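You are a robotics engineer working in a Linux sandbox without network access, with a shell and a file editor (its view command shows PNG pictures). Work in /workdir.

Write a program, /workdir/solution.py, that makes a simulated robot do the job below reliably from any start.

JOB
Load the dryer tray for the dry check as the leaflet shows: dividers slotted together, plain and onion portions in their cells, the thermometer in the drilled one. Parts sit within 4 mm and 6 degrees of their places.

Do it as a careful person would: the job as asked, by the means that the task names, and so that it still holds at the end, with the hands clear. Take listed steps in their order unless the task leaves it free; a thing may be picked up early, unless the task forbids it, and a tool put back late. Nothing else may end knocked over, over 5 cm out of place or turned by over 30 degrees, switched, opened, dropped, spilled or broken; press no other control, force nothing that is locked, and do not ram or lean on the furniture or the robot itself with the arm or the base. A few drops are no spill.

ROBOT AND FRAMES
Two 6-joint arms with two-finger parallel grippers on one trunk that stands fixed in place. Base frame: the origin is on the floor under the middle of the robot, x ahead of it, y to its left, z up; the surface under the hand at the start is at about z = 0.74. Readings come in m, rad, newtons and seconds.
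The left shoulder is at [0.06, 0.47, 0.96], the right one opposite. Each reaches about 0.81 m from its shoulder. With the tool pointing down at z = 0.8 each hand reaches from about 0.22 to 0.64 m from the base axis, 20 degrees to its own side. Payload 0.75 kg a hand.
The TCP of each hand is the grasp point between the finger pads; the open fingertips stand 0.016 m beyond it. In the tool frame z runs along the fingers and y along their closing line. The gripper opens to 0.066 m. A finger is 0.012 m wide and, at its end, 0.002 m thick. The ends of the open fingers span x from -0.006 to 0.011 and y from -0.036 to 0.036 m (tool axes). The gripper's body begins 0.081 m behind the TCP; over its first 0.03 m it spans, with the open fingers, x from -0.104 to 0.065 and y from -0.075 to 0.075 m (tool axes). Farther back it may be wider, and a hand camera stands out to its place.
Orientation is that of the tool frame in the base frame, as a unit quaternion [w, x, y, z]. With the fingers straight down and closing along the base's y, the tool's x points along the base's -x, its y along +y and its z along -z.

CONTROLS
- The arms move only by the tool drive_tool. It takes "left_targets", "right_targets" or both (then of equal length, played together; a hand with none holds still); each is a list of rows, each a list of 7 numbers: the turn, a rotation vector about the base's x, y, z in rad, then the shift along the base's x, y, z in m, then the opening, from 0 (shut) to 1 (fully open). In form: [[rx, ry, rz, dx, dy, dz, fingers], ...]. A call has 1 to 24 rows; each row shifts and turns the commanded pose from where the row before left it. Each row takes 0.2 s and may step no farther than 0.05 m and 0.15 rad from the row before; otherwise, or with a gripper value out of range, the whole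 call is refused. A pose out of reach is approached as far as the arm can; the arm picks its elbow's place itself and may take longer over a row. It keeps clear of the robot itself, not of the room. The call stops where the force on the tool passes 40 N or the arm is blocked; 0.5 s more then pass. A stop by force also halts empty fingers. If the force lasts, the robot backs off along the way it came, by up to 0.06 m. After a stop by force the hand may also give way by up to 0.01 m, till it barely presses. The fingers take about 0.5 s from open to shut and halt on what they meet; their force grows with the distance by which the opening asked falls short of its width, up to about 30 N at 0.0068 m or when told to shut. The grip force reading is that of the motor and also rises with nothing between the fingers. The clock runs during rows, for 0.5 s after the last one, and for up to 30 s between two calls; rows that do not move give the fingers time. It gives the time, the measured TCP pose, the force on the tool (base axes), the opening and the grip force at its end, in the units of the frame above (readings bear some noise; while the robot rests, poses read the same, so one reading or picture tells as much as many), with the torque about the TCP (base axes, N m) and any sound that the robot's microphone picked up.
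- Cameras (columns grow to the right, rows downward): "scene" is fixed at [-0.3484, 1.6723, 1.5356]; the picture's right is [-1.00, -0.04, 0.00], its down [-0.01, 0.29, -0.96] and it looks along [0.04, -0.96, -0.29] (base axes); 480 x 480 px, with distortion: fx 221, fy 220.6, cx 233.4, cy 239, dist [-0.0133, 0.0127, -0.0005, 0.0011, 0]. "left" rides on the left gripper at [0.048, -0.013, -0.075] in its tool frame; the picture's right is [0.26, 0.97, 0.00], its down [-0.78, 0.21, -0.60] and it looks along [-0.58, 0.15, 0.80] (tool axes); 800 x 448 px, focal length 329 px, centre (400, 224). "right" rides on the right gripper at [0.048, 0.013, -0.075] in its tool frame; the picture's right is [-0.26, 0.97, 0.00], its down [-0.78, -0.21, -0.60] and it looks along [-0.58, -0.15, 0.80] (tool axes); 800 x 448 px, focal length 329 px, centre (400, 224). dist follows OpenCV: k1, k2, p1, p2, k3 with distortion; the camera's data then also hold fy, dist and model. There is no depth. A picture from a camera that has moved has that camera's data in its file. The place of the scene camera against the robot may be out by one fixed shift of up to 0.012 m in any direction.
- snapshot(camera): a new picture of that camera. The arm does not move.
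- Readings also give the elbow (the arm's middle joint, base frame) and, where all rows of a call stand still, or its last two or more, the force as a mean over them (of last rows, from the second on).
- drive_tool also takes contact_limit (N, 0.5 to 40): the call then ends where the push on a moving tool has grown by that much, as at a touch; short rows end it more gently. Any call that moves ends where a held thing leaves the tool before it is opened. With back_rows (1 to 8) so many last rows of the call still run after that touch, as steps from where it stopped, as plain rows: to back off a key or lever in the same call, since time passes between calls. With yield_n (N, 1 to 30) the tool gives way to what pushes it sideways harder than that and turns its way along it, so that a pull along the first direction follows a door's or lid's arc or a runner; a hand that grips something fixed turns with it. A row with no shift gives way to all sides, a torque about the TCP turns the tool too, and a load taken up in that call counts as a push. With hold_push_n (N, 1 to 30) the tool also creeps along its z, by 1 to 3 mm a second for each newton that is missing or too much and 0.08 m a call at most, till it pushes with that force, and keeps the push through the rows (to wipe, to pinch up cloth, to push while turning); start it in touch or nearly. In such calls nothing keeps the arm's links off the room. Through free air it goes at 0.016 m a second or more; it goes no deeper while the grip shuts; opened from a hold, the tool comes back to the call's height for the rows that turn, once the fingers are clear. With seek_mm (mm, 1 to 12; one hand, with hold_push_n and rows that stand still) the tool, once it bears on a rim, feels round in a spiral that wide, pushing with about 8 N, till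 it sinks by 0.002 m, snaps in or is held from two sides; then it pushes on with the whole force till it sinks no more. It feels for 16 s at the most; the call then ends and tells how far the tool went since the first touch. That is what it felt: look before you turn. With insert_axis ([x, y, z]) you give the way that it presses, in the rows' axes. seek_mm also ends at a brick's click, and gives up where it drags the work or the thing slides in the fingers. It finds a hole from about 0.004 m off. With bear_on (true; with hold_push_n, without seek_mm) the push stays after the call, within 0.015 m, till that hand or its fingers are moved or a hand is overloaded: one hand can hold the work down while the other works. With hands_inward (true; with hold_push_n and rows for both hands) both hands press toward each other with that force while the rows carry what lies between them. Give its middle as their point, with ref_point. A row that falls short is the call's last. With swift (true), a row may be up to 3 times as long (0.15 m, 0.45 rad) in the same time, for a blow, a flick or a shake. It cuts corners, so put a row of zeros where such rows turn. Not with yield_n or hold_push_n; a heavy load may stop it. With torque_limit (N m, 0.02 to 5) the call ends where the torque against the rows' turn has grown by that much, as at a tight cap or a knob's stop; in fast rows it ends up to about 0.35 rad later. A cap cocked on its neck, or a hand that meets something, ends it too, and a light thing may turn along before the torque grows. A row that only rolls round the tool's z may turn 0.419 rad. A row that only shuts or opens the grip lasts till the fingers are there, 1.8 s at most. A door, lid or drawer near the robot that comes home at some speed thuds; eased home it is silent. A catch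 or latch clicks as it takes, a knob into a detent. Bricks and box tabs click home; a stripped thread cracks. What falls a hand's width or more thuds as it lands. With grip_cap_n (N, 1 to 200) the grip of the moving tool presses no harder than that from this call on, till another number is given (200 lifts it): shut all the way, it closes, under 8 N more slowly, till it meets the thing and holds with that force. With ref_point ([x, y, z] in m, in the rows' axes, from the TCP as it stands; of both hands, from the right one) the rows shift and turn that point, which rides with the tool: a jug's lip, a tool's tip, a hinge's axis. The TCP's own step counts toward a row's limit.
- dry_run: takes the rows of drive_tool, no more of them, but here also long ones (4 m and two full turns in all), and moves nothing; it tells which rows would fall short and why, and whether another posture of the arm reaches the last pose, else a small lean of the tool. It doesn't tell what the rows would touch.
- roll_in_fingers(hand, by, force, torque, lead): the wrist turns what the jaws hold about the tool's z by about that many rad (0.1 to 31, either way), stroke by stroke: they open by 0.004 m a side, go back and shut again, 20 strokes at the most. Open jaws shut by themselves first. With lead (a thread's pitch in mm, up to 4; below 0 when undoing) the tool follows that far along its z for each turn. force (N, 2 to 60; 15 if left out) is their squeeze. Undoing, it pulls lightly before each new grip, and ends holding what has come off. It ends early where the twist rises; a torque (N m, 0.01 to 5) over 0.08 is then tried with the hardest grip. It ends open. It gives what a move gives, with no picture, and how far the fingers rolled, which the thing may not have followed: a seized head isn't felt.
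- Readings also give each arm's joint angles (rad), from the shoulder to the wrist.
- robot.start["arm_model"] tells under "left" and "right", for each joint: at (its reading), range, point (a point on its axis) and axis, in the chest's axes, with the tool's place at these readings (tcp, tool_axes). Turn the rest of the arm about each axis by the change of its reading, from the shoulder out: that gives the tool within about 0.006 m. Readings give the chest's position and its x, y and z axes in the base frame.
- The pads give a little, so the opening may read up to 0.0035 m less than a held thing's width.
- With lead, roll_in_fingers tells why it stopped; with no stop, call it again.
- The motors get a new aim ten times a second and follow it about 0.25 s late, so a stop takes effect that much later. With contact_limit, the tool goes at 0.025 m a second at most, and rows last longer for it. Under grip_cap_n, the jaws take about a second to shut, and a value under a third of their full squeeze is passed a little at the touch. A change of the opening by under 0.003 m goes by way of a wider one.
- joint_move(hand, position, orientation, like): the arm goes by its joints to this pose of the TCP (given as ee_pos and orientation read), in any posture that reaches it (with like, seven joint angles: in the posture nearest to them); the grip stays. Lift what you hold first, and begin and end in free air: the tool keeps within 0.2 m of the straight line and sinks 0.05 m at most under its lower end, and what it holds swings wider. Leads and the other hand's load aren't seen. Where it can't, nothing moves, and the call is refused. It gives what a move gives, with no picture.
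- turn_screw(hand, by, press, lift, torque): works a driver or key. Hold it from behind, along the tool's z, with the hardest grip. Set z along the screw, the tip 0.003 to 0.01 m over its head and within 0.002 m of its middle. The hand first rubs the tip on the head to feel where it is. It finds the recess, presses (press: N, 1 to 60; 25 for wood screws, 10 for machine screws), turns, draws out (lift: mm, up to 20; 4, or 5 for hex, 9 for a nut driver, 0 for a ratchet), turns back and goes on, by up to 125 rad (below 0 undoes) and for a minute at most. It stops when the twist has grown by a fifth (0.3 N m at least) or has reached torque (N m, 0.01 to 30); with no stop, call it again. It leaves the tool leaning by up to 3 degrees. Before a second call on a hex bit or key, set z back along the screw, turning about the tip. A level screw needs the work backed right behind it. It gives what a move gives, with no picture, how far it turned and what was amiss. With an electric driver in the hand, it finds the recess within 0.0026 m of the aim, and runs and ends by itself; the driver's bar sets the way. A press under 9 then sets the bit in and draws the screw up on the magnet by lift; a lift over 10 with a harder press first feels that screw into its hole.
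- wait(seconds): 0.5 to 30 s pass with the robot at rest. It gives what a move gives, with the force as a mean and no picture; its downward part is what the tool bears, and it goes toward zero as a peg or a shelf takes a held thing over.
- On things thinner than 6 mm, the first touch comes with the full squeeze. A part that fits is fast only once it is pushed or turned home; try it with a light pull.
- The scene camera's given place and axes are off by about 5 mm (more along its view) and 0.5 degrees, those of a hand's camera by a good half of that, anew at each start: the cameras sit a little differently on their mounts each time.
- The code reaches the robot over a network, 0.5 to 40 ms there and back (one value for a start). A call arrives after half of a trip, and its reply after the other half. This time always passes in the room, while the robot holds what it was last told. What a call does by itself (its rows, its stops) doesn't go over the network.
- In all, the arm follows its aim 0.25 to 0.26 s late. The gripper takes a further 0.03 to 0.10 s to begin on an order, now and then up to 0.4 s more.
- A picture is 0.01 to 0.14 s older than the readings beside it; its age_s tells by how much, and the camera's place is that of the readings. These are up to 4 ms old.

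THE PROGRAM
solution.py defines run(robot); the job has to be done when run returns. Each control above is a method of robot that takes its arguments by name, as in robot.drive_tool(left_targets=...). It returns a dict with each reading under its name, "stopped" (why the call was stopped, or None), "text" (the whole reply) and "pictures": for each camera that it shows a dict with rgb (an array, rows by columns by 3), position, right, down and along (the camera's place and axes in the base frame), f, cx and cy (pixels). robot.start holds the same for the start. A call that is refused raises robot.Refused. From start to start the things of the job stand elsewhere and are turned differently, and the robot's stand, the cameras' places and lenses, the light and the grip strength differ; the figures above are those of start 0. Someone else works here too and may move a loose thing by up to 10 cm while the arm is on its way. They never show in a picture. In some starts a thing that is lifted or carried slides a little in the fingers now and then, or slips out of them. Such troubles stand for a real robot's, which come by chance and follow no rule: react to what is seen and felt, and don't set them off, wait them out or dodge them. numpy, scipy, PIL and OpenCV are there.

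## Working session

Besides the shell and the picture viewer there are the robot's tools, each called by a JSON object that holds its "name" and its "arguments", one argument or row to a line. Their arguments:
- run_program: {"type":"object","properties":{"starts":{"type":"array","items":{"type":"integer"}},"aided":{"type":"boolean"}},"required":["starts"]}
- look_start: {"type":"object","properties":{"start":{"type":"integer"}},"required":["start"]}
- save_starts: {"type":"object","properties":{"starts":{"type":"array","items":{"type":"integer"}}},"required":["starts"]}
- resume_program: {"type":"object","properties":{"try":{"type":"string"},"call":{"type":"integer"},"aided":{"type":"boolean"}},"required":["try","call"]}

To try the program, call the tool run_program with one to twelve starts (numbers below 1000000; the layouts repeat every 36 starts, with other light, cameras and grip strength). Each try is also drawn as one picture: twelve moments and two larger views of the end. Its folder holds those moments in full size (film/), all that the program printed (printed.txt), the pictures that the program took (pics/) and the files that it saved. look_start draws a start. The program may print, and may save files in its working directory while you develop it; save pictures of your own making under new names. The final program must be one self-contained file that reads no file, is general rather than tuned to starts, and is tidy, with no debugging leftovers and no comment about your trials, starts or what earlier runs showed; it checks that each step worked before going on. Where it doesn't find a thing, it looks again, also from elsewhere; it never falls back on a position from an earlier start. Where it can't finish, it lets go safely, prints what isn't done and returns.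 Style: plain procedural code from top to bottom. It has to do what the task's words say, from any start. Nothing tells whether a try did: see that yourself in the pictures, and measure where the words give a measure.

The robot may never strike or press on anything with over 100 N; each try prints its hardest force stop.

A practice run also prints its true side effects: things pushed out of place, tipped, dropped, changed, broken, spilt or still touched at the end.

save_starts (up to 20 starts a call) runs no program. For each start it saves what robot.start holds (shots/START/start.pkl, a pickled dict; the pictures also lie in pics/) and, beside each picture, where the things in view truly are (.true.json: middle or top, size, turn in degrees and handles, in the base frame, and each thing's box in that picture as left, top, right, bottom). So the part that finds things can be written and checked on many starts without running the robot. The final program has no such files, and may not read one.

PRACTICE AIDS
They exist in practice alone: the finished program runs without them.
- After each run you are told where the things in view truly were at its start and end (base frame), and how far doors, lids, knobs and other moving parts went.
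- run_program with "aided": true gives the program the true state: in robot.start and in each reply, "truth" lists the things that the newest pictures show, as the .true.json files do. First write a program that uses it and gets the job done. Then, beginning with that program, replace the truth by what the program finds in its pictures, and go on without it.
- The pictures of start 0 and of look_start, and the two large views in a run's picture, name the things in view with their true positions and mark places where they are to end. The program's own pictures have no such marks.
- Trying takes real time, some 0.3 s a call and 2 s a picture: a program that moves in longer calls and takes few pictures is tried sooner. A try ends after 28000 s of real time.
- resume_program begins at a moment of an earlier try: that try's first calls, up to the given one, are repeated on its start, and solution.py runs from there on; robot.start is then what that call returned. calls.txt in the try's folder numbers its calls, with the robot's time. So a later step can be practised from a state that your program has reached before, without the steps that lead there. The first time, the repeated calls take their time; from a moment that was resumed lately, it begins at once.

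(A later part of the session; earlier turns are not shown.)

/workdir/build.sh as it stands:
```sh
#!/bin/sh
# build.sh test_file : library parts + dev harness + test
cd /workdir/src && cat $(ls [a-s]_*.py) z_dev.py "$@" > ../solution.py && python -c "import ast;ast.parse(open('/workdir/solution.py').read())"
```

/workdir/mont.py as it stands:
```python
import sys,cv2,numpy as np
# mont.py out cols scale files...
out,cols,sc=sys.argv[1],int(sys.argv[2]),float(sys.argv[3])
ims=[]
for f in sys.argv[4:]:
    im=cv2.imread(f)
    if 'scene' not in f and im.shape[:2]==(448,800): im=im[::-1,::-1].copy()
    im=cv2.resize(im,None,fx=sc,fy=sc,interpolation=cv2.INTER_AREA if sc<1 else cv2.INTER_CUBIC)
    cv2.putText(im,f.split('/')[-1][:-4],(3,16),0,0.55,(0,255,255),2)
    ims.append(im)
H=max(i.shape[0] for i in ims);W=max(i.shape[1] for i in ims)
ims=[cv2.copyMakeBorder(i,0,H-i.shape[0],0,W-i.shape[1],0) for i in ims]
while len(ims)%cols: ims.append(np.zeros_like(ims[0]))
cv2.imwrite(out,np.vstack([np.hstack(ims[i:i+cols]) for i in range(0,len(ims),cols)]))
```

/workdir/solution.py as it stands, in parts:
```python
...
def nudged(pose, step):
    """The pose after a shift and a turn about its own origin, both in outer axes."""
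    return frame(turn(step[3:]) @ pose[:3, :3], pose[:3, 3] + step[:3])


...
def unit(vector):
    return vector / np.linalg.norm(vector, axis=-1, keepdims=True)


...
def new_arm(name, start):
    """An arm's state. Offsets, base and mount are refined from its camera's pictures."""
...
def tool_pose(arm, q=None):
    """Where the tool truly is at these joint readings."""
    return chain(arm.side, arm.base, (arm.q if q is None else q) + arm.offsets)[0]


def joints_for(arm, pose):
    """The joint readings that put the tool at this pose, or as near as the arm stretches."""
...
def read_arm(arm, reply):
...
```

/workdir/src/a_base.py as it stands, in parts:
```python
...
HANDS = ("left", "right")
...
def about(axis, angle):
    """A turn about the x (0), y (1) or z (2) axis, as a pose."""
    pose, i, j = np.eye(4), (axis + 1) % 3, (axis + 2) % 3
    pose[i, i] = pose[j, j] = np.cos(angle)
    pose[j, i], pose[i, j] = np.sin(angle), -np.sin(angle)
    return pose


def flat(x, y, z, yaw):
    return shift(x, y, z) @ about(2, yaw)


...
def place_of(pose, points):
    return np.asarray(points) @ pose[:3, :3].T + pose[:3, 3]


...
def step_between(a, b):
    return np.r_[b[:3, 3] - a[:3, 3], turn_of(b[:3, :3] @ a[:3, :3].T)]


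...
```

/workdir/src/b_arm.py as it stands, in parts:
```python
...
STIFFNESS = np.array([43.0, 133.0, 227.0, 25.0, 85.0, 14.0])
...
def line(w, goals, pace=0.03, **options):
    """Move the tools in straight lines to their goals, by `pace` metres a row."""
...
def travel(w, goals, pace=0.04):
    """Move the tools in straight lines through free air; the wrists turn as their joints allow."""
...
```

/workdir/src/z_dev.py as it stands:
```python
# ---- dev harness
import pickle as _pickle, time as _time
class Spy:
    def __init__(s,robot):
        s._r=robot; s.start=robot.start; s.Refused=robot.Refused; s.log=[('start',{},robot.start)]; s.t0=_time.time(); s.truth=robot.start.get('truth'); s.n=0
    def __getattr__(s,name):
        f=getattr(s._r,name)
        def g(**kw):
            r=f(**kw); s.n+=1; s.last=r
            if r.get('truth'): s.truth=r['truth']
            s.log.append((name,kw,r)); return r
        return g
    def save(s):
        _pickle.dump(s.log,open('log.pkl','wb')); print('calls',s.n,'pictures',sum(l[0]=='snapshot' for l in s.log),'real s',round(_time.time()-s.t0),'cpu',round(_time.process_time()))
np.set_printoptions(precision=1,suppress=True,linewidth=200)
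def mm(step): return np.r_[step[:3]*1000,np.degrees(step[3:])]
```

```bash
cd /workdir && cat > an1.py <<'EOF'
import pickle,sys,numpy as np
import solution as S
L=pickle.load(open(sys.argv[1]+'/log.pkl','rb'));h='right'
a=S.new_arm(h,L[0][2]);n=0
pc=S.tool_pose(a)
for name,kw,r in L[1:]:
    if h+'_targets' not in kw: continue
    q0,t0=a.q,a.torques;S.read_arm(a,r);c0=S.joints_for(a,pc)
    for row in kw[h+'_targets']: pc=S.nudged(pc,np.r_[row[3:6],row[:3]])
    c1=S.joints_for(a,pc);n+=1
    k=[0,1,2,4]
    if 24<n<66: print(len(kw[h+'_targets']),'dcmd',(c1-c0)[k]*1000,'dq',(a.q-q0)[k]*1000,'e',(a.q-c1)[k]*1000,'t/k',(a.torques/S.STIFFNESS)[k[1:]]*1000,'e-t',(a.q-c1-a.torques/S.STIFFNESS)[k[1:]]*1000)
EOF
python an1.py runs/008_start5
```

```text
2 dcmd [   1.5 -111.7  -55.8  149.6] dq [   5.9 -106.8  -57.2  146.4] e [  5.2  28.  -16.2  41.4] t/k [21.5  9.3 -3.9] e-t [  6.6 -25.5  45.2]
22 dcmd [  298.4   628.9 -1053.9   148.5] dq [  286.5   596.8 -1038.9   113.3] e [-6.7 -4.  -1.1  6.2] t/k [-13.3   8.7  -4. ] e-t [ 9.3 -9.8 10.2]
3 dcmd [  -7.4    0.5  151.  -185.8] dq [  -4.    -4.4  147.4 -179.9] e [-3.4 -9.  -4.6 12.2] t/k [-10.2  -7.7   3.8] e-t [1.3 3.1 8.3]
1 dcmd [ 11.1  23.1 -23.9 -20. ] dq [  4.5  14.2   1.2 -30.9] e [-10.  -17.8  20.4   1.2] t/k [-18.7   2.6   4.5] e-t [ 0.8 17.8 -3.3]
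1 dcmd [  1.1   8.8 -10.5  18.1] dq [  0.8  10.4 -11.6  10.1] e [-10.3 -16.2  19.3  -6.8] t/k [-15.4   8.9  -4.4] e-t [-0.8 10.5 -2.4]
1 dcmd [  0.1 -42.   15.    1.7] dq [ 1.6  2.5 -3.3 17.4] e [-8.8 28.3  1.   8.9] t/k [24.7  8.1 -4.3] e-t [ 3.6 -7.1 13.2]
3 dcmd [ -6.9  18.9  47.3 -73.7] dq [ -3.   -1.2  45.1 -75.3] e [-5.   8.2 -1.2  7.3] t/k [ 5.1 -7.3  4.1] e-t [3.2 6.1 3.2]
4 dcmd [  7.  -49.1 -79.7  95.2] dq [  5.  -27.9 -58.   76.9] e [ -7.   29.4  20.5 -11. ] t/k [30.2 10.5 -4. ] e-t [-0.7  9.9 -7. ]
3 dcmd [ -8.8 -31.4 -86.6 142.2] dq [ -5.5 -29.9 -92.  144.9] e [-3.7 30.9 15.  -8.3] t/k [30.2 10.7 -4.2] e-t [ 0.8  4.2 -4.1]
11 dcmd [ 558.6 -575.2 1032.8 -640.8] dq [ 554.8 -589.6 1005.4 -626.4] e [ -7.5  16.5 -12.5   6.1] t/k [18.6 -9.2  3.9] e-t [-2.1 -3.3  2.2]
3 dcmd [ -11.2  151.2   76.3 -163.4] dq [  -0.9  105.5   94.3 -169. ] e [  2.8 -29.2   5.5   0.5] t/k [-12.3  -7.2   3.7] e-t [-16.8  12.7  -3.2]
1 dcmd [  6.4  36.3 -23.1 -16.2] dq [  0.4  41.8 -14.6 -12.8] e [ -3.2 -23.7  14.    3.9] t/k [-14.8   7.8   4.6] e-t [-8.9  6.2 -0.7]
1 dcmd [  0.  -37.4  22.   -3.9] dq [ 0.7 -1.5  7.1 -6.2] e [-2.6 12.1 -0.9  1.6] t/k [21.  -7.5  1.7] e-t [-8.9  6.6 -0.1]
1 dcmd [-0.  -3.8  0.   9.1] dq [ 0.4 -6.9  3.4 -0.4] e [-2.1  9.   2.5 -7.9] t/k [23.2 -7.   2.7] e-t [-14.3   9.6 -10.6]
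4 dcmd [  0.   87.4   8.7 -47. ] dq [  0.1  47.3  14.  -45.1] e [ -2.  -31.1   7.8  -6.1] t/k [-14.2  -8.    4.4] e-t [-16.9  15.8 -10.5]
4 dcmd [  -0.  -100.8  -39.8   76.5] dq [ -0.4 -62.  -33.7  76.4] e [-2.4  7.7 13.9 -6.1] t/k [24.2 10.5 -4.2] e-t [-16.5   3.4  -1.9]
2 dcmd [  -0.  -117.8  -48.4  122.5] dq [  -0.5 -110.5  -53.5  123.9] e [-2.9 15.   8.8 -4.7] t/k [22.5 11.  -3.8] e-t [-7.5 -2.2 -0.9]
24 dcmd [ -294.7   615.2 -1025.9   689.8] dq [ -296.    611.3 -1059.1   734.8] e [ -4.3  11.1 -24.4  40.3] t/k [-11.9   9.8  -4.7] e-t [ 23.  -34.2  45. ]
3 dcmd [  14.2   15.   135.2 -182.8] dq [   7.5   14.8  112.9 -162.4] e [-10.9  10.9 -46.6  60.7] t/k [-20.3  -9.4   3.7] e-t [ 31.2 -37.3  57. ]
1 dcmd [  1.8  24.4 -17.6 -28. ] dq [  2.6  23.    1.7 -31.4] e [-10.1   9.5 -27.3  57.3] t/k [-16.5   6.3   4.8] e-t [ 26.  -33.7  52.5]
1 dcmd [ 0.   1.3 -5.7 11.3] dq [ 1.3  0.5 -2.9 -1.2] e [ -8.9   8.7 -24.5  44.8] t/k [-17.7   9.1  -4.1] e-t [ 26.4 -33.6  48.9]
1 dcmd [-7.8  0.7 -2.6  5.6] dq [-2.5  2.1 -4.4  6.6] e [ -3.6  10.1 -26.3  45.7] t/k [-14.1   7.6  -4.5] e-t [ 24.2 -34.   50.3]
3 dcmd [  0.2  24.6  38.9 -55.3] dq [ -1.2  23.8  25.3 -45.7] e [ -5.    9.3 -39.9  55.4] t/k [-17.5  -1.8  -1.2] e-t [ 26.8 -38.2  56.6]
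5 dcmd [  6.5 -76.3 -54.6  77.3] dq [  4.2 -24.7 -54.2  75.1] e [ -7.3  60.9 -39.5  53.3] t/k [33.2 11.6 -4.9] e-t [ 27.7 -51.2  58.1]
3 dcmd [ -8.2 -56.5 -73.9 130.4] dq [ -3.4 -52.4 -76.9 127.8] e [ -2.6  65.  -42.6  50.6] t/k [31.3 11.2 -3.8] e-t [ 33.7 -53.8  54.4]
6 dcmd [  91.2 -328.8  573.1 -256.6] dq [  78.9 -344.   568.5 -248.3] e [-14.9  49.7 -47.2  58.9] t/k [23.  -7.3  3.7] e-t [ 26.7 -39.9  55.2]
3 dcmd [   6.7  119.5   78.5 -154.1] dq [   8.3   70.2   91.8 -156.6] e [-13.3   0.5 -33.9  56.3] t/k [-16.2  -9.6   3.7] e-t [ 16.7 -24.4  52.6]
1 dcmd [-13.2  25.2   0.5 -22.7] dq [ -8.3  26.    0.9 -25. ] e [ -8.4   1.3 -33.5  54. ] t/k [-14.6  -7.1   4.6] e-t [ 15.9 -26.4  49.4]
1 dcmd [-0.1 -0.2  0.1  9.7] dq [-0.3  1.7  1.7  1.9] e [ -8.6   3.2 -31.9  46.3] t/k [-8.2 -5.7 -4.1] e-t [ 11.3 -26.2  50.4]
1 dcmd [  6.7 -38.8 -17.4   0.5] dq [  1.9   0.7 -10.    8.7] e [-13.5  42.7 -24.4  54.5] t/k [22.9  9.9 -4.1] e-t [ 19.8 -34.3  58.6]
4 dcmd [  0.2  70.   40.1 -66.5] dq [  1.8  30.   27.8 -59.7] e [-11.8   2.7 -36.7  61.3] t/k [-17.7  -8.9   3.9] e-t [ 20.3 -27.8  57.4]
4 dcmd [ -7.2 -87.4 -45.5  85.8] dq [ -1.  -47.1 -31.   72.3] e [ -5.6  43.  -22.2  47.9] t/k [28.8 11.8 -4.5] e-t [ 14.2 -34.   52.4]
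2 dcmd [ -1.7 -77.2 -67.1 145.1] dq [ -4.1 -72.3 -66.8 139.5] e [ -8.   48.  -21.9  42.3] t/k [26.3 10.3 -4.3] e-t [ 21.6 -32.2  46.6]
6 dcmd [-133.1  100.7 -105.6  -40.3] dq [-132.7   55.9  -99.7  -39.8] e [ -7.6   3.2 -16.1  42.8] t/k [-11.6   9.5  -0.7] e-t [ 14.8 -25.6  43.5]
3 dcmd [  -8.2   70.8   85.  -141.4] dq [  -5.9   62.4   77.1 -137.8] e [ -5.3  -5.3 -24.1  46.5] t/k [-16.9  -8.4   3.5] e-t [ 11.6 -15.6  43. ]
1 dcmd [ -1.2  27.2 -16.8 -26.5] dq [ -4.2  28.3  -0.6 -26.7] e [-8.3 -4.1 -7.8 46.3] t/k [-19.9   6.8   5.3] e-t [ 15.7 -14.6  41. ]
1 dcmd [  8.9 -38.6  -2.4   7.9] dq [  4.8   1.  -13.4   1.7] e [-12.4  35.5 -18.8  40. ] t/k [21.8 12.2 -4.7] e-t [ 13.7 -31.   44.7]
1 dcmd [-7.2 -2.5 26.4  0.2] dq [-3.3 -0.3 10.6  1.5] e [ -8.5  37.7 -34.7  41.3] t/k [20.9 -4.5 -4.3] e-t [ 16.7 -30.1  45.6]
3 dcmd [  7.3  70.4  18.4 -59.7] dq [ -0.1  32.9  23.2 -50.1] e [-15.9   0.2 -29.9  50.8] t/k [-17.4  -8.2   4. ] e-t [ 17.6 -21.7  46.8]
5 dcmd [  1.4 -88.2 -48.5  81.4] dq [  4.  -46.1 -31.6  62.6] e [-13.2  42.2 -13.   32.1] t/k [28.7 11.2 -4.6] e-t [ 13.5 -24.2  36.6]
3 dcmd [ -7.9 -72.8 -71.2 147.8] dq [ -2.1 -70.7 -76.5 152.2] e [ -7.5  44.3 -18.3  36.4] t/k [26.7 10.6 -3.3] e-t [ 17.6 -28.8  39.8]
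```

```bash
cd /workdir/src && cat > t_m2.py <<'EOF'
def run(robot):
    robot=Spy(robot)
    w=SimpleNamespace(robot=robot,arms={h:new_arm(h,robot.start) for h in HANDS})
    h='right';arm=w.arms[h]
    G=flat(.5,-.17,0.85,0)@about(1,np.pi)
    travel(w,{h:G});line(w,{h:G})
    def go(tag,rows):
        r=robot.drive_tool(right_targets=[[0,0,0,*d,1] for d in rows]);read_arm(arm,r);k=[1,2,4]
        qc=arm.q-arm.torques/STIFFNESS*[0,1,1,0,1,0]
        print(tag,(arm.q-q0)[k]*1000,'cmd',(qc-q0)[k]*1000,mm(step_between(P0,tool_pose(arm,qc)))[[0,1,2,4]],r['t']);return r
    q0=arm.q;P0=tool_pose(arm);Z=[0,0,0]
    for i in range(4): go('zero',[Z])
    for i in range(3):
        go('up',[[0,0,.02]]);go('zero',[Z]);go('dn',[[0,0,-.02]]);go('zero',[Z])
    for i in range(3):
        go('up+3',[[0,0,.02]]+[Z]*3);go('dn+3',[[0,0,-.02]]+[Z]*3)
    for i in range(3):
        go('up/5',[[0,0,.004]]*5+[Z]);go('dn/5',[[0,0,-.004]]*5+[Z])
    for i in range(3):
        go('dnup',[[0,0,.02],[0,0,-.02],Z])
    for i in range(6):
        go('tiny',[[0,0,.0002*(-1)**i],Z])
    print(robot.dry_run(right_targets=[[0,0,0,0,0,0,1]])['text'])
    print(robot.dry_run(right_targets=[[0,0,0,.2,0,0,1]])['text'])
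    robot.save()
EOF
../build.sh t_m2.py
```

```text
(no output)
```

{"name": "run_program", "arguments": {
  "starts": [5]
}}

```text
start 5: the program ran to its end; ended at 42 s after 41 calls; force stops 0; side effects: none; picture: runs/009_start5/film.png
truly, at the start (base frame, m): dryer tray middle [0.529, 0.02, 0.758], turned -90.0 degrees; long divider middle [0.38, 0.02, 0.756], turned -90.0 degrees; cross divider middle [0.281, 0.155, 0.756], turned 92.0 degrees; cross divider middle [0.297, -0.095, 0.756], turned -90.0 degrees; cross divider middle [0.338, 0.135, 0.756], turned -90.0 degrees; cross divider middle [0.338, -0.095, 0.756], turned -90.0 degrees; plain beef portion middle [0.303, 0.317, 0.759], turned 98.0 degrees; plain beef portion middle [0.323, 0.453, 0.759], turned 17.0 degrees; plain beef portion middle [0.481, 0.335, 0.759], turned -2.0 degrees; plain beef portion middle [0.515, 0.504, 0.756], turned 64.0 degrees; onion beef portion middle [0.336, -0.295, 0.759], turned 3.0 degrees; onion beef portion middle [0.311, -0.412, 0.759], turned -138.0 degrees; onion beef portion middle [0.446, -0.372, 0.759], turned 7.0 degrees; onion beef portion middle [0.469, -0.468, 0.751], turned 171.0 degrees; onion beef portion middle [0.576, -0.295, 0.759], turned 3.0 degrees; drilled onion portion middle [0.576, -0.385, 0.759], turned -2.0 degrees
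truly, at the end (base frame, m): dryer tray middle [0.529, 0.02, 0.758], turned -90.0 degrees; long divider middle [0.38, 0.02, 0.756], turned -90.0 degrees; cross divider middle [0.281, 0.155, 0.756], turned 92.0 degrees; cross divider middle [0.338, 0.135, 0.756], turned -90.0 degrees; cross divider middle [0.338, -0.095, 0.756], turned -90.0 degrees; plain beef portion middle [0.303, 0.317, 0.759], turned 98.0 degrees; plain beef portion middle [0.323, 0.453, 0.759], turned 17.0 degrees; plain beef portion middle [0.481, 0.335, 0.759], turned -2.0 degrees; plain beef portion middle [0.515, 0.504, 0.756], turned 64.0 degrees; onion beef portion middle [0.336, -0.295, 0.759], turned 3.0 degrees; onion beef portion middle [0.446, -0.372, 0.759], turned 7.0 degrees; onion beef portion middle [0.469, -0.468, 0.751], turned 171.0 degrees; onion beef portion middle [0.576, -0.295, 0.759], turned 3.0 degrees; drilled onion portion middle [0.576, -0.385, 0.759], turned -2.0 degrees; button thermometer middle [0.684, 0.434, 0.755], turned -93.0 degrees; green board middle [0.453, 0.02, 0.744], turned -90.0 degrees
.5 -0. ] 7.3
dn [ -0.1 -14.    0. ] cmd [16.  -5.8 -3.9] [ 0.2  0.8 -6.9  0.3] 8.1
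zero [ -0.  -12.5  -2.4] cmd [17.7 -3.8 -6.8] [ 0.   0.7 -8.4  0.3] 8.8
up [  1.1 -31.8  41.8] cmd [ -5.6 -41.7  45.9] [ 2.4  2.4 15.  -0. ] 9.5
zero [  1.7 -35.4  44.8] cmd [ -6.1 -45.9  48.8] [ 3.   2.6 16.5 -0.1] 10.2
dn [  0.7 -16.1   1.6] cmd [15.8 -8.1 -2.5] [ 0.5  1.1 -6.1  0.3] 11.0
zero [  0.6 -14.6  -0.8] cmd [20.5 -5.1 -5.2] [-0.2  0.5 -9.5  0.5] 11.7
up [  1.2 -24.7  36.8] cmd [-10.1 -35.4  40.9] [ 2.1  2.3 15.6 -0.2] 12.4
zero [  1.  -24.9  37.7] cmd [-12.4 -34.5  41.9] [ 1.9  2.1 16.6 -0.2] 13.2
dn [ 0.3 -2.1 -7.2] cmd [ 11.5   6.2 -11.3] [-1.1  0.  -7.9  0.3] 13.9
zero [ 0.2 -0.2 -9.3] cmd [ 12.9   8.4 -14.2] [-1.3 -0.1 -9.3  0.3] 14.6
up+3 [  0.3 -19.3  36.6] cmd [-14.4 -29.5  40.9] [ 1.2  1.3 16.2 -0.2] 15.9
dn+3 [ 0.8 -3.8 -7.2] cmd [ 12.6   4.8 -11.8] [-0.7  0.2 -8.1  0.2] 17.3
up+3 [  0.5 -20.9  36.9] cmd [-15.8 -31.7  41.4] [ 1.7  1.8 17.5 -0.3] 18.6
dn+3 [ 0.5 -7.1 -5.3] cmd [ 9.6 -0.1 -9.9] [ 0.4  1.1 -5.1 -0.1] 19.9
up+3 [  0.5 -13.9  32.9] cmd [-15.2 -23.7  37.4] [ 0.4  1.  14.9 -0.1] 21.3
dn+3 [ 0.5 -4.6 -7.7] cmd [ 18.1   5.7 -12.2] [ -1.6  -0.2 -11.3   0.5] 22.6
up/5 [  0.7 -22.4  37.2] cmd [-12.9 -33.2  41.6] [ 1.7  1.9 16.4 -0.3] 24.3
dn/5 [ -0.1 -12.6  -2.4] cmd [18.  -4.5 -7. ] [-0.   1.1 -8.3  0.3] 26.1
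up/5 [  1.  -25.4  39.3] cmd [-12.1 -36.5  44.3] [ 1.9  2.3 16.9 -0.3] 27.8
dn/5 [  1.7 -12.5  -5.3] cmd [ 20.5  -5.5 -10.1] [ 0.6  1.3 -9.4  0.2] 29.5
up/5 [  1.6 -19.6  36.7] cmd [-10.  -24.7  39.6] [-0.3  0.8 12.4  0.2] 31.3
dn/5 [ 1.5 -7.4 -4.1] cmd [15.2  0.1 -9. ] [-0.4  0.6 -8.1  0.2] 33.0
dnup [  1.9 -11.1  -4. ] cmd [19.3 -1.8 -8.9] [-0.5  0.8 -9.8  0.4] 34.1
dnup [  2.1 -10.8  -3.9] cmd [13.5 -2.4 -8.6] [ 0.2  1.1 -6.6  0.1] 35.3
dnup [ 1.9 -7.6 -5.5] cmd [ 15.9   1.2 -10.1] [-0.7  0.8 -8.8  0.3] 36.4
tiny [ 2.2 -7.3 -5.3] cmd [14.9  0.8 -9.9] [-0.5  0.8 -8.2  0.2] 37.3
tiny [ 1.9 -6.  -5.8] cmd [ 9.5  0.  -9.5] [ 0.2  1.1 -5.1 -0. ] 38.3
tiny [ 2.3 -5.9 -5.9] cmd [18.7 -2.2 -9.7] [-0.2  0.9 -9.4  0.3] 39.2
tiny [ 2.4 -5.8 -5.9] cmd [15.7 -2.8 -9. ] [ 0.2  1.2 -7.6  0.1] 40.1
tiny [ 2.5 -4.8 -7. ] cmd [15.5 -1.6 -8.7] [-0.   0.7 -7.8  0.2] 41.0
tiny [ 3.3 -5.2 -6.8] cmd [17.5 -2.  -8.5] [-0.2  0.7 -8.8  0.3] 42.0
every row is in reach
right hand would fall short: row 1 (row 1: joint 2 at its end (1 is at the shoulder); short by 0.122 m and 0.0 rad; no clear posture reaches the last pose from here)
calls 41 pictures 0 real s 28 cpu 1
```

```bash
cd /workdir; cat runs/009*/printed.txt | head -30
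```

```text
zero [-0.1  0.2 -1.8] cmd [17.6 -1.8 -6.3] [-0.2 -0.1 -8.9  0.5] 3.7
zero [ 0. -0. -2.] cmd [14.3 -2.5 -6.7] [ 0.3  0.3 -6.9  0.2] 4.4
zero [-0.1 -0.2 -2.2] cmd [16.8 -1.3 -6.6] [-0.3 -0.1 -8.6  0.4] 5.1
zero [ 0.1 -0.3 -2.3] cmd [13.8 -2.4 -6.6] [ 0.3  0.4 -6.7  0.2] 5.8
up [  0.5 -27.6  38.1] cmd [-10.5 -38.9  42.2] [ 2.9  2.3 16.8 -0.3] 6.6
zero [  0.8 -31.5  43.2] cmd [ -6.6 -41.6  48. ] [ 2.3  1.8 15.5 -0. ] 7.3
dn [ -0.1 -14.    0. ] cmd [16.  -5.8 -3.9] [ 0.2  0.8 -6.9  0.3] 8.1
zero [ -0.  -12.5  -2.4] cmd [17.7 -3.8 -6.8] [ 0.   0.7 -8.4  0.3] 8.8
up [  1.1 -31.8  41.8] cmd [ -5.6 -41.7  45.9] [ 2.4  2.4 15.  -0. ] 9.5
zero [  1.7 -35.4  44.8] cmd [ -6.1 -45.9  48.8] [ 3.   2.6 16.5 -0.1] 10.2
dn [  0.7 -16.1   1.6] cmd [15.8 -8.1 -2.5] [ 0.5  1.1 -6.1  0.3] 11.0
zero [  0.6 -14.6  -0.8] cmd [20.5 -5.1 -5.2] [-0.2  0.5 -9.5  0.5] 11.7
up [  1.2 -24.7  36.8] cmd [-10.1 -35.4  40.9] [ 2.1  2.3 15.6 -0.2] 12.4
zero [  1.  -24.9  37.7] cmd [-12.4 -34.5  41.9] [ 1.9  2.1 16.6 -0.2] 13.2
dn [ 0.3 -2.1 -7.2] cmd [ 11.5   6.2 -11.3] [-1.1  0.  -7.9  0.3] 13.9
zero [ 0.2 -0.2 -9.3] cmd [ 12.9   8.4 -14.2] [-1.3 -0.1 -9.3  0.3] 14.6
up+3 [  0.3 -19.3  36.6] cmd [-14.4 -29.5  40.9] [ 1.2  1.3 16.2 -0.2] 15.9
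dn+3 [ 0.8 -3.8 -7.2] cmd [ 12.6   4.8 -11.8] [-0.7  0.2 -8.1  0.2] 17.3
up+3 [  0.5 -20.9  36.9] cmd [-15.8 -31.7  41.4] [ 1.7  1.8 17.5 -0.3] 18.6
dn+3 [ 0.5 -7.1 -5.3] cmd [ 9.6 -0.1 -9.9] [ 0.4  1.1 -5.1 -0.1] 19.9
up+3 [  0.5 -13.9  32.9] cmd [-15.2 -23.7  37.4] [ 0.4  1.  14.9 -0.1] 21.3
dn+3 [ 0.5 -4.6 -7.7] cmd [ 18.1   5.7 -12.2] [ -1.6  -0.2 -11.3   0.5] 22.6
up/5 [  0.7 -22.4  37.2] cmd [-12.9 -33.2  41.6] [ 1.7  1.9 16.4 -0.3] 24.3
dn/5 [ -0.1 -12.6  -2.4] cmd [18.  -4.5 -7. ] [-0.   1.1 -8.3  0.3] 26.1
up/5 [  1.  -25.4  39.3] cmd [-12.1 -36.5  44.3] [ 1.9  2.3 16.9 -0.3] 27.8
dn/5 [  1.7 -12.5  -5.3] cmd [ 20.5  -5.5 -10.1] [ 0.6  1.3 -9.4  0.2] 29.5
up/5 [  1.6 -19.6  36.7] cmd [-10.  -24.7  39.6] [-0.3  0.8 12.4  0.2] 31.3
dn/5 [ 1.5 -7.4 -4.1] cmd [15.2  0.1 -9. ] [-0.4  0.6 -8.1  0.2] 33.0
dnup [  1.9 -11.1  -4. ] cmd [19.3 -1.8 -8.9] [-0.5  0.8 -9.8  0.4] 34.1
dnup [  2.1 -10.8  -3.9] cmd [13.5 -2.4 -8.6] [ 0.2  1.1 -6.6  0.1] 35.3
```

```bash
cd /workdir && cat > an2.py <<'EOF'
import pickle,sys,numpy as np
import solution as S
L=pickle.load(open(sys.argv[1]+'/log.pkl','rb'))
for h in S.HANDS:
    a=S.new_arm(h,L[0][2]);X=[];Y=[]
    def feat(q): return np.array([.3*np.sin(q[1]+.2)+.3*np.sin(q[1]+q[2]),.3*np.sin(q[1]+q[2]),q[1],q[2]])
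    for name,kw,r in L[1:]:
        if h+'_targets' not in kw: continue
        q0,t0=a.q,a.torques;c0=q0-t0/S.STIFFNESS*[0,1,1,0,1,0];pc=S.tool_pose(a,c0);S.read_arm(a,r)
        for row in kw[h+'_targets']: pc=S.nudged(pc,np.r_[row[3:6],row[:3]])
        c1=a.q-a.torques/S.STIFFNESS*[0,1,1,0,1,0]
        if len(kw[h+'_targets'])>5 and 'reach' not in r['text']:
            d=S.step_between(pc,S.tool_pose(a,c1));rad=S.unit((pc[:3,3]-a.base[:3,3])*[1,1,0]);tan=np.cross(S.UP,rad)
            print(h,len(kw[h+'_targets']),(feat(a.q)-feat(q0))[:2]*1000,'rad,tan,z,pitch',np.r_[d[:3]@rad,d[:3]@tan,d[2],d[3:]@tan]*1000,'joints',(c1-S.joints_for(a,pc))*1000)
EOF
python an2.py runs/008_start5
```

```text
left 19 [135.   -0.7] rad,tan,z,pitch [-3.7 -1.1 -6.3 37.2] joints [ -2.2  22.9 -20.5  11.5  34.8   2.5]
left 19 [-167.5  -38.7] rad,tan,z,pitch [-1.2 -2.5  5.5 32.2] joints [ 16.5   2.2 -32.2  -1.5  69.5  -6.8]
left 12 [158.4  41.9] rad,tan,z,pitch [-3.2  0.6 -3.7  7.5] joints [-4.2 -5.1 21.6  8.4 -9.1  5.3]
left 12 [-51.2  -8.7] rad,tan,z,pitch [ 0.3  0.5 -0.4 16.4] joints [  3.2  12.5 -19.5 -10.4  24.1   3.1]
left 11 [-47.4 -15.6] rad,tan,z,pitch [-3.8  3.2 -1.6 12.1] joints [-11.2  -5.8   9.1  24.1   2.8 -18.7]
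left 6 [76.1 22.1] rad,tan,z,pitch [-0.1 -1.2  0.   4.8] joints [  6.1   3.6  -6.  -10.4   7.6   2.7]
left 24 [-142.9  -31.3] rad,tan,z,pitch [-1.4 -0.8  5.4 30.1] joints [ -1.    6.9 -29.1  -8.6  54.   15. ]
left 8 [50.3 17.9] rad,tan,z,pitch [-1.2 -1.8 -0.4 11. ] joints [ 5.4  3.4 -3.8 -2.4 11.4  4.2]
left 19 [217.3  34.2] rad,tan,z,pitch [ -0.4   2.3 -10.9  33.3] joints [ -4.4  30.8 -19.1   3.4  16.7 -15.5]
left 6 [-91.1 -23.7] rad,tan,z,pitch [-1.5 -1.7 -1.3  8.2] joints [  0.1  -1.1   1.   15.7   0.5 -10.9]
left 11 [-112.7   30.6] rad,tan,z,pitch [ 1.7  1.5  4.9 -9.3] joints [ -9.8  -3.5 -12.9   8.    7.1   3. ]
right 9 [  6.4 -20.9] rad,tan,z,pitch [-5.6  0.7  1.   8.8] joints [ -4.1 -15.1  18.6  21.4   3.3 -15. ]
right 13 [25.5  6.7] rad,tan,z,pitch [-1.6  5.8  0.1 16.6] joints [ 18.5   6.1  -6.5 -14.   19.   -4.1]
right 24 [-70.8 -13.8] rad,tan,z,pitch [ 1.3  2.9  4.3 26.9] joints [  5.4  13.5 -30.8   3.9  41.8  18.6]
right 12 [-62.7 -19.4] rad,tan,z,pitch [-0.4  0.4 -0.7 18.8] joints [-2.7 13.  -7.8  4.4 16.   4.3]
right 22 [194.9  49.9] rad,tan,z,pitch [ 0.1 -1.6 -7.9 32. ] joints [ -2.1  33.9 -34.4  -2.1  32.3 -10.4]
right 11 [-191.   -44.6] rad,tan,z,pitch [-0.1 -2.7  2.7 10.2] joints [ -3.4  -0.5 -10.8   5.   21.  -15.7]
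right 24 [199.   49.8] rad,tan,z,pitch [-2.9  0.7 -5.6 28.8] joints [ -0.9  16.5 -10.3   6.1  22.6   4.6]
right 6 [-94.6 -17.3] rad,tan,z,pitch [-0.7 -6.3  1.6  5.7] joints [-12.5  -0.3  -6.1  -5.3  11.8   1.2]
right 6 [18.8  4.8] rad,tan,z,pitch [-1.3  2.2  0.7  7.4] joints [ 6.1 -1.  -1.7 -5.4  8.9  7. ]
right 7 [71.4 14. ] rad,tan,z,pitch [-0.5  0.3 -2.9  9.4] joints [-3.9  7.6 -3.  11.8  4.9  2.6]
right 24 [55.9  1.3] rad,tan,z,pitch [ -2.4  -2.9 -12.7  56.9] joints [  -2.2   94.8 -148.    -2.7  102.9  -43.2]
right 21 [-163.3  -21.6] rad,tan,z,pitch [-0.5  6.  10.8  1. ] joints [ 28.9 -11.8 -19.5 -29.   36.4  26.9]
right 24 [-21.9  -3.2] rad,tan,z,pitch [-2.  -1.8  0.3 34.3] joints [ -9.1  14.3 -21.    9.   41.   -3.1]
right 8 [-7.8 -1.3] rad,tan,z,pitch [-0.1 -0.1  0.5 11. ] joints [ -7.7   5.7  -9.5  15.5  14.8 -11. ]
right 17 [-54.   26.6] rad,tan,z,pitch [ 1.6 -1.   4.9 12.9] joints [  1.7  10.8 -28.2  -7.7  30.4  -4.6]
```

```bash
cd /workdir && cat > an3.py <<'EOF'
import pickle,sys,numpy as np
import solution as S
from scipy.optimize import least_squares
L=pickle.load(open(sys.argv[1]+'/log.pkl','rb'))
for h in S.HANDS:
    a=S.new_arm(h,L[0][2]);D=[]
    for name,kw,r in L[1:]:
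        if h+'_targets' not in kw: continue
        c0=a.q-a.torques/S.STIFFNESS*[0,1,1,0,1,0];S.read_arm(a,r);c1=a.q-a.torques/S.STIFFNESS*[0,1,1,0,1,0]
        if len(kw[h+'_targets'])>2 and 'reach' not in r['text']: D.append((c0,c1,kw[h+'_targets']))
    def sag(q,x):
        st=.3*np.sin(q[1]+.2)+.3*np.sin(q[1]+q[2]);return np.array([0,x[0]+x[1]*st,x[2]*np.sin(q[1]+q[2]),0,x[3]+x[4]*np.sin(q[1]+q[2]+q[4]),0])
    def f(x):
        o=[]
        for c0,c1,rows in D:
            pc=S.tool_pose(a,c0-sag(c0,x))
            for row in rows: pc=S.nudged(pc,np.r_[row[3:6],row[:3]])
            o.append(S.step_between(pc,S.tool_pose(a,c1-sag(c1,x)))*[1,1,1,.2,.2,.2]*1000)
        return np.concatenate(o)
    o=least_squares(f,np.zeros(5),loss='soft_l1',f_scale=2);print(h,o.x*1000,np.std(f(np.zeros(5)).reshape(-1,6),0),np.std(o.fun.reshape(-1,6),0))
EOF
python an3.py runs/008_start5
```

```text
left [ 30.1   9.  -13.1  -1.8  -6.8] [2.4 1.8 3.3 1.5 2.2 1.4] [1.6 1.9 2.7 0.9 1.6 1.4]
right [ 20.7  29.3 -22.2   5.9  -4.8] [2.5 2.2 3.8 1.8 2.7 1.5] [1.8 2.4 2.8 1.1 1.8 1.5]
```

```bash
cd /workdir && python mont.py v/m.png 3 0.66 $(ls runs/006_start3/pics/0*_right.png | sed -n '2,13p') && python mont.py v/m2.png 3 0.66 $(ls runs/006_start3/pics/0*_right.png | sed -n '14,28p')
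```

```text
(no output)
```

View /workdir/v/m.png

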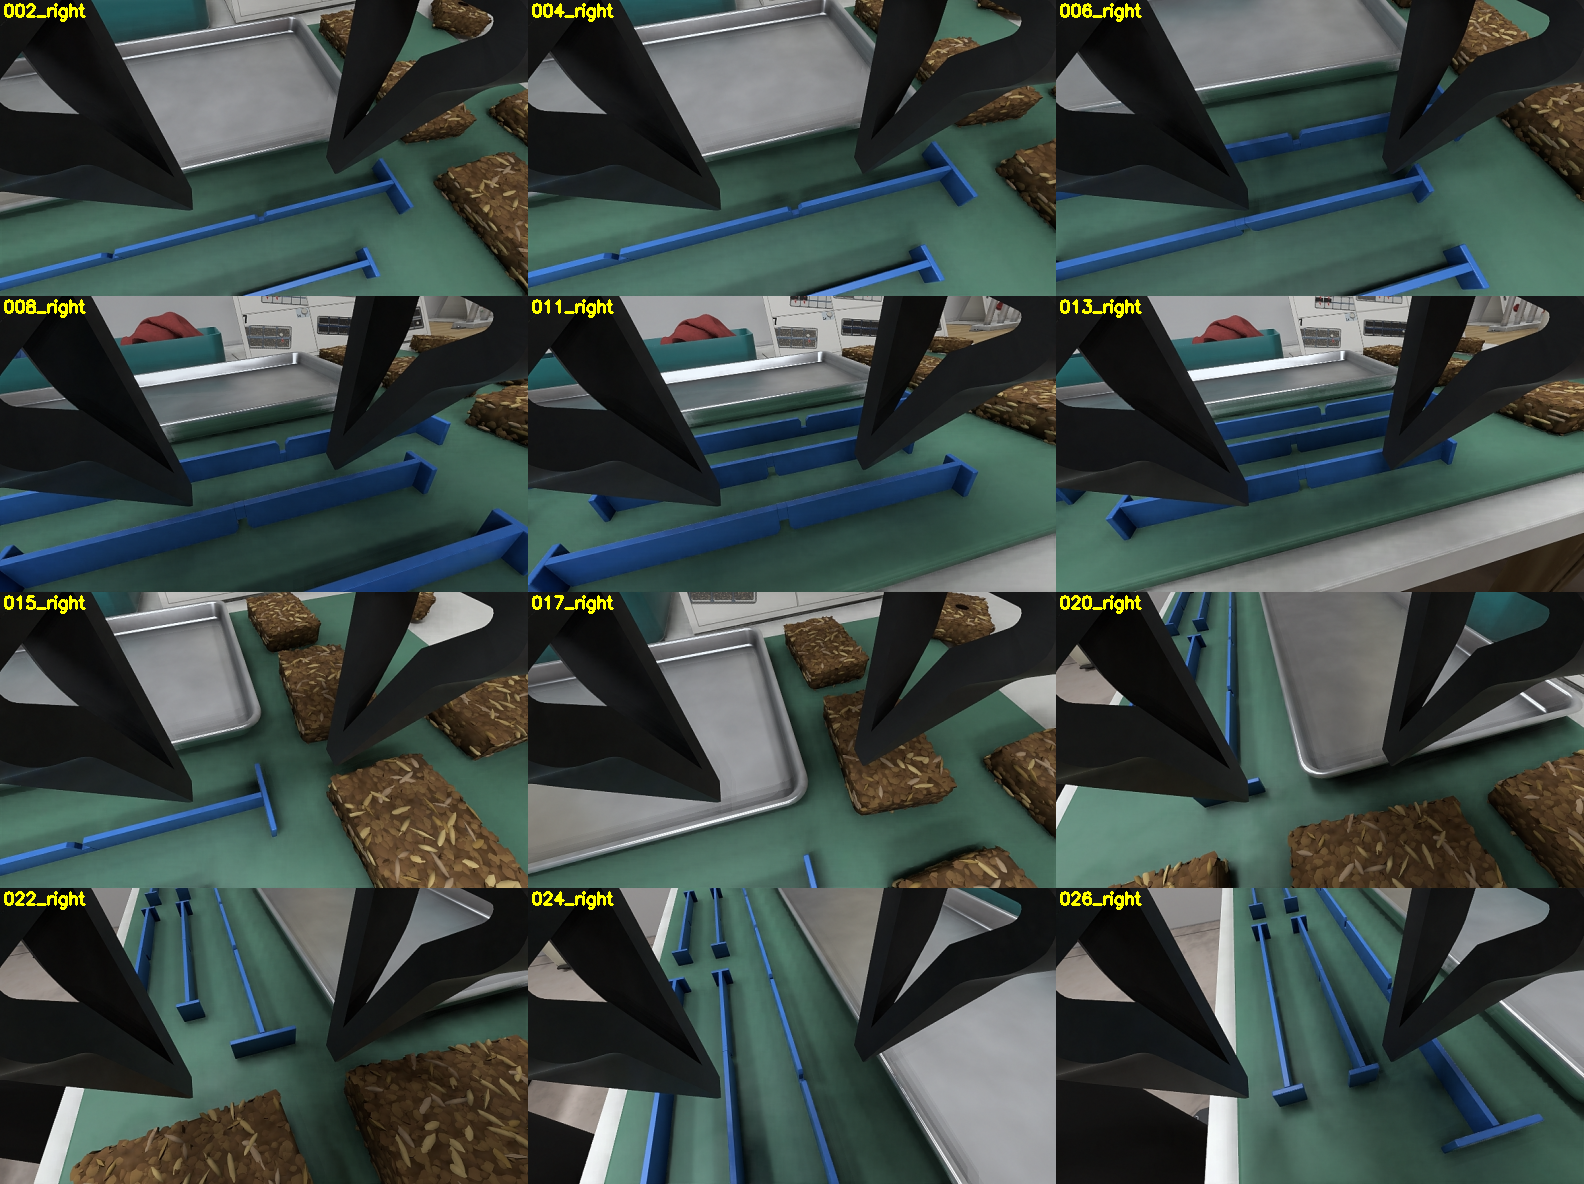

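View /workdir/v/m2.png

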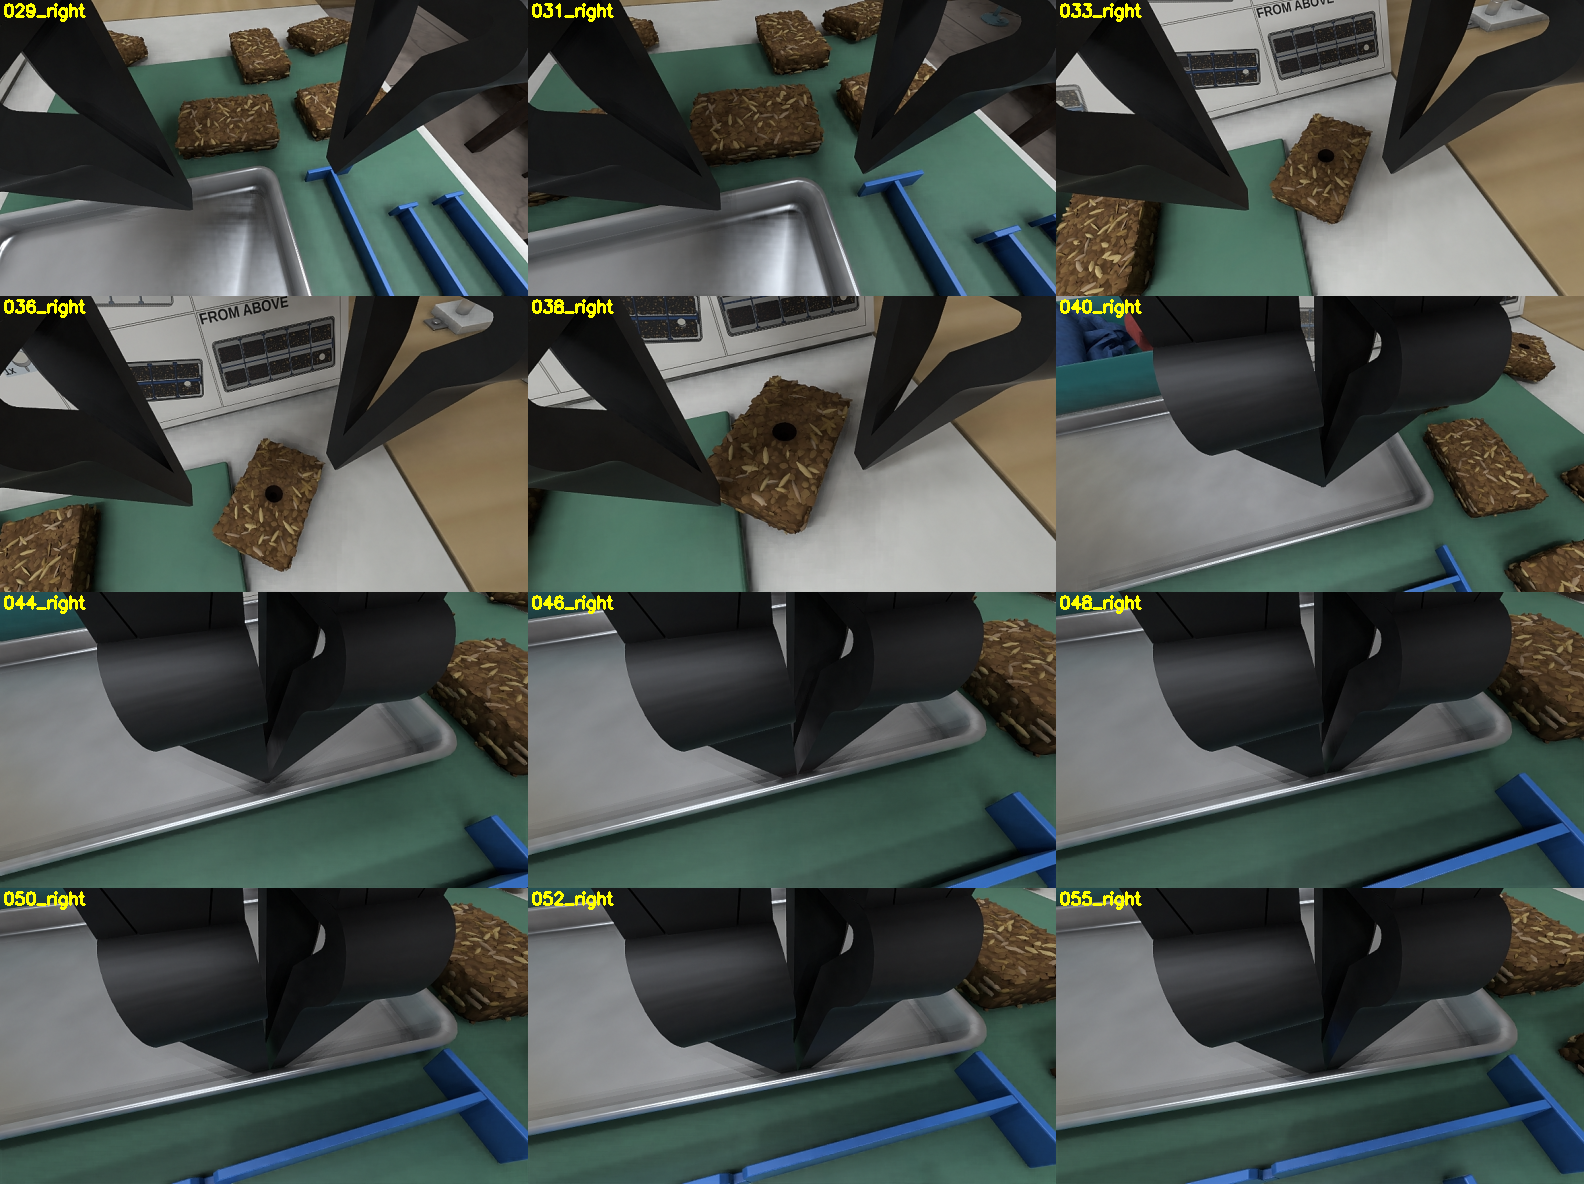

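```bash
cd /workdir && cat > fg1.py <<'EOF'
import pickle,numpy as np,cv2,solution as S
out=[];acc={h:[] for h in S.HANDS};M={h:[] for h in S.HANDS}
for s in list(range(38)):
    st=pickle.load(open(f'shots/{s}/start.pkl','rb'))
    for h in S.HANDS:
        a=S.new_arm(h,st);M[h].append(a.mount);acc[h].append(st['pictures'][h]['rgb'].astype(np.float32))
for h in S.HANDS:
    m=np.mean(M[h],0);print(h,np.round(m*1000,1),np.std(M[h],0)[:3,3]*1000)
    im=np.median(acc[h],0);im=(255*(im/255)**0.6).astype(np.uint8)[:,:,::-1].copy()
    big=cv2.resize(im,None,fx=2,fy=2,interpolation=cv2.INTER_CUBIC)
    for x in(-.006,.006):
        for y in(-.035,-.033,.033,.035):
            P=S.place_of(np.linalg.inv(m),[x,y,.016]);uv=P[:2]/P[2]*329.3+[400,224];cv2.circle(big,tuple((uv*2).round().astype(int)),2,(0,0,255) if x>0 else (0,255,255),-1)
    for x in range(0,800,50): cv2.putText(big,str(x),(x*2,12),0,.4,(0,255,0));cv2.line(big,(x*2,0),(x*2,8),(0,255,0))
    for y in range(0,448,50): cv2.putText(big,str(y),(0,y*2),0,.4,(0,255,0))
    out.append(big)
cv2.imwrite('v/m.png',np.vstack(out))
EOF
python fg1.py
```

```text
left [[ 256.7 -775.4 -576.9   48.2]
 [ 966.5  205.8  153.4  -12.9]
 [  -0.2 -596.9  802.3  -75.6]
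 [   0.     0.     0.  1000. ]] [0.8 0.6 0.2]
right [[-257.  -775.4 -576.8   48.2]
 [ 966.4 -205.9 -153.8   12.9]
 [   0.5 -597.   802.3  -74.9]
 [   0.     0.     0.  1000. ]] [0.4 0.4 0.1]
```

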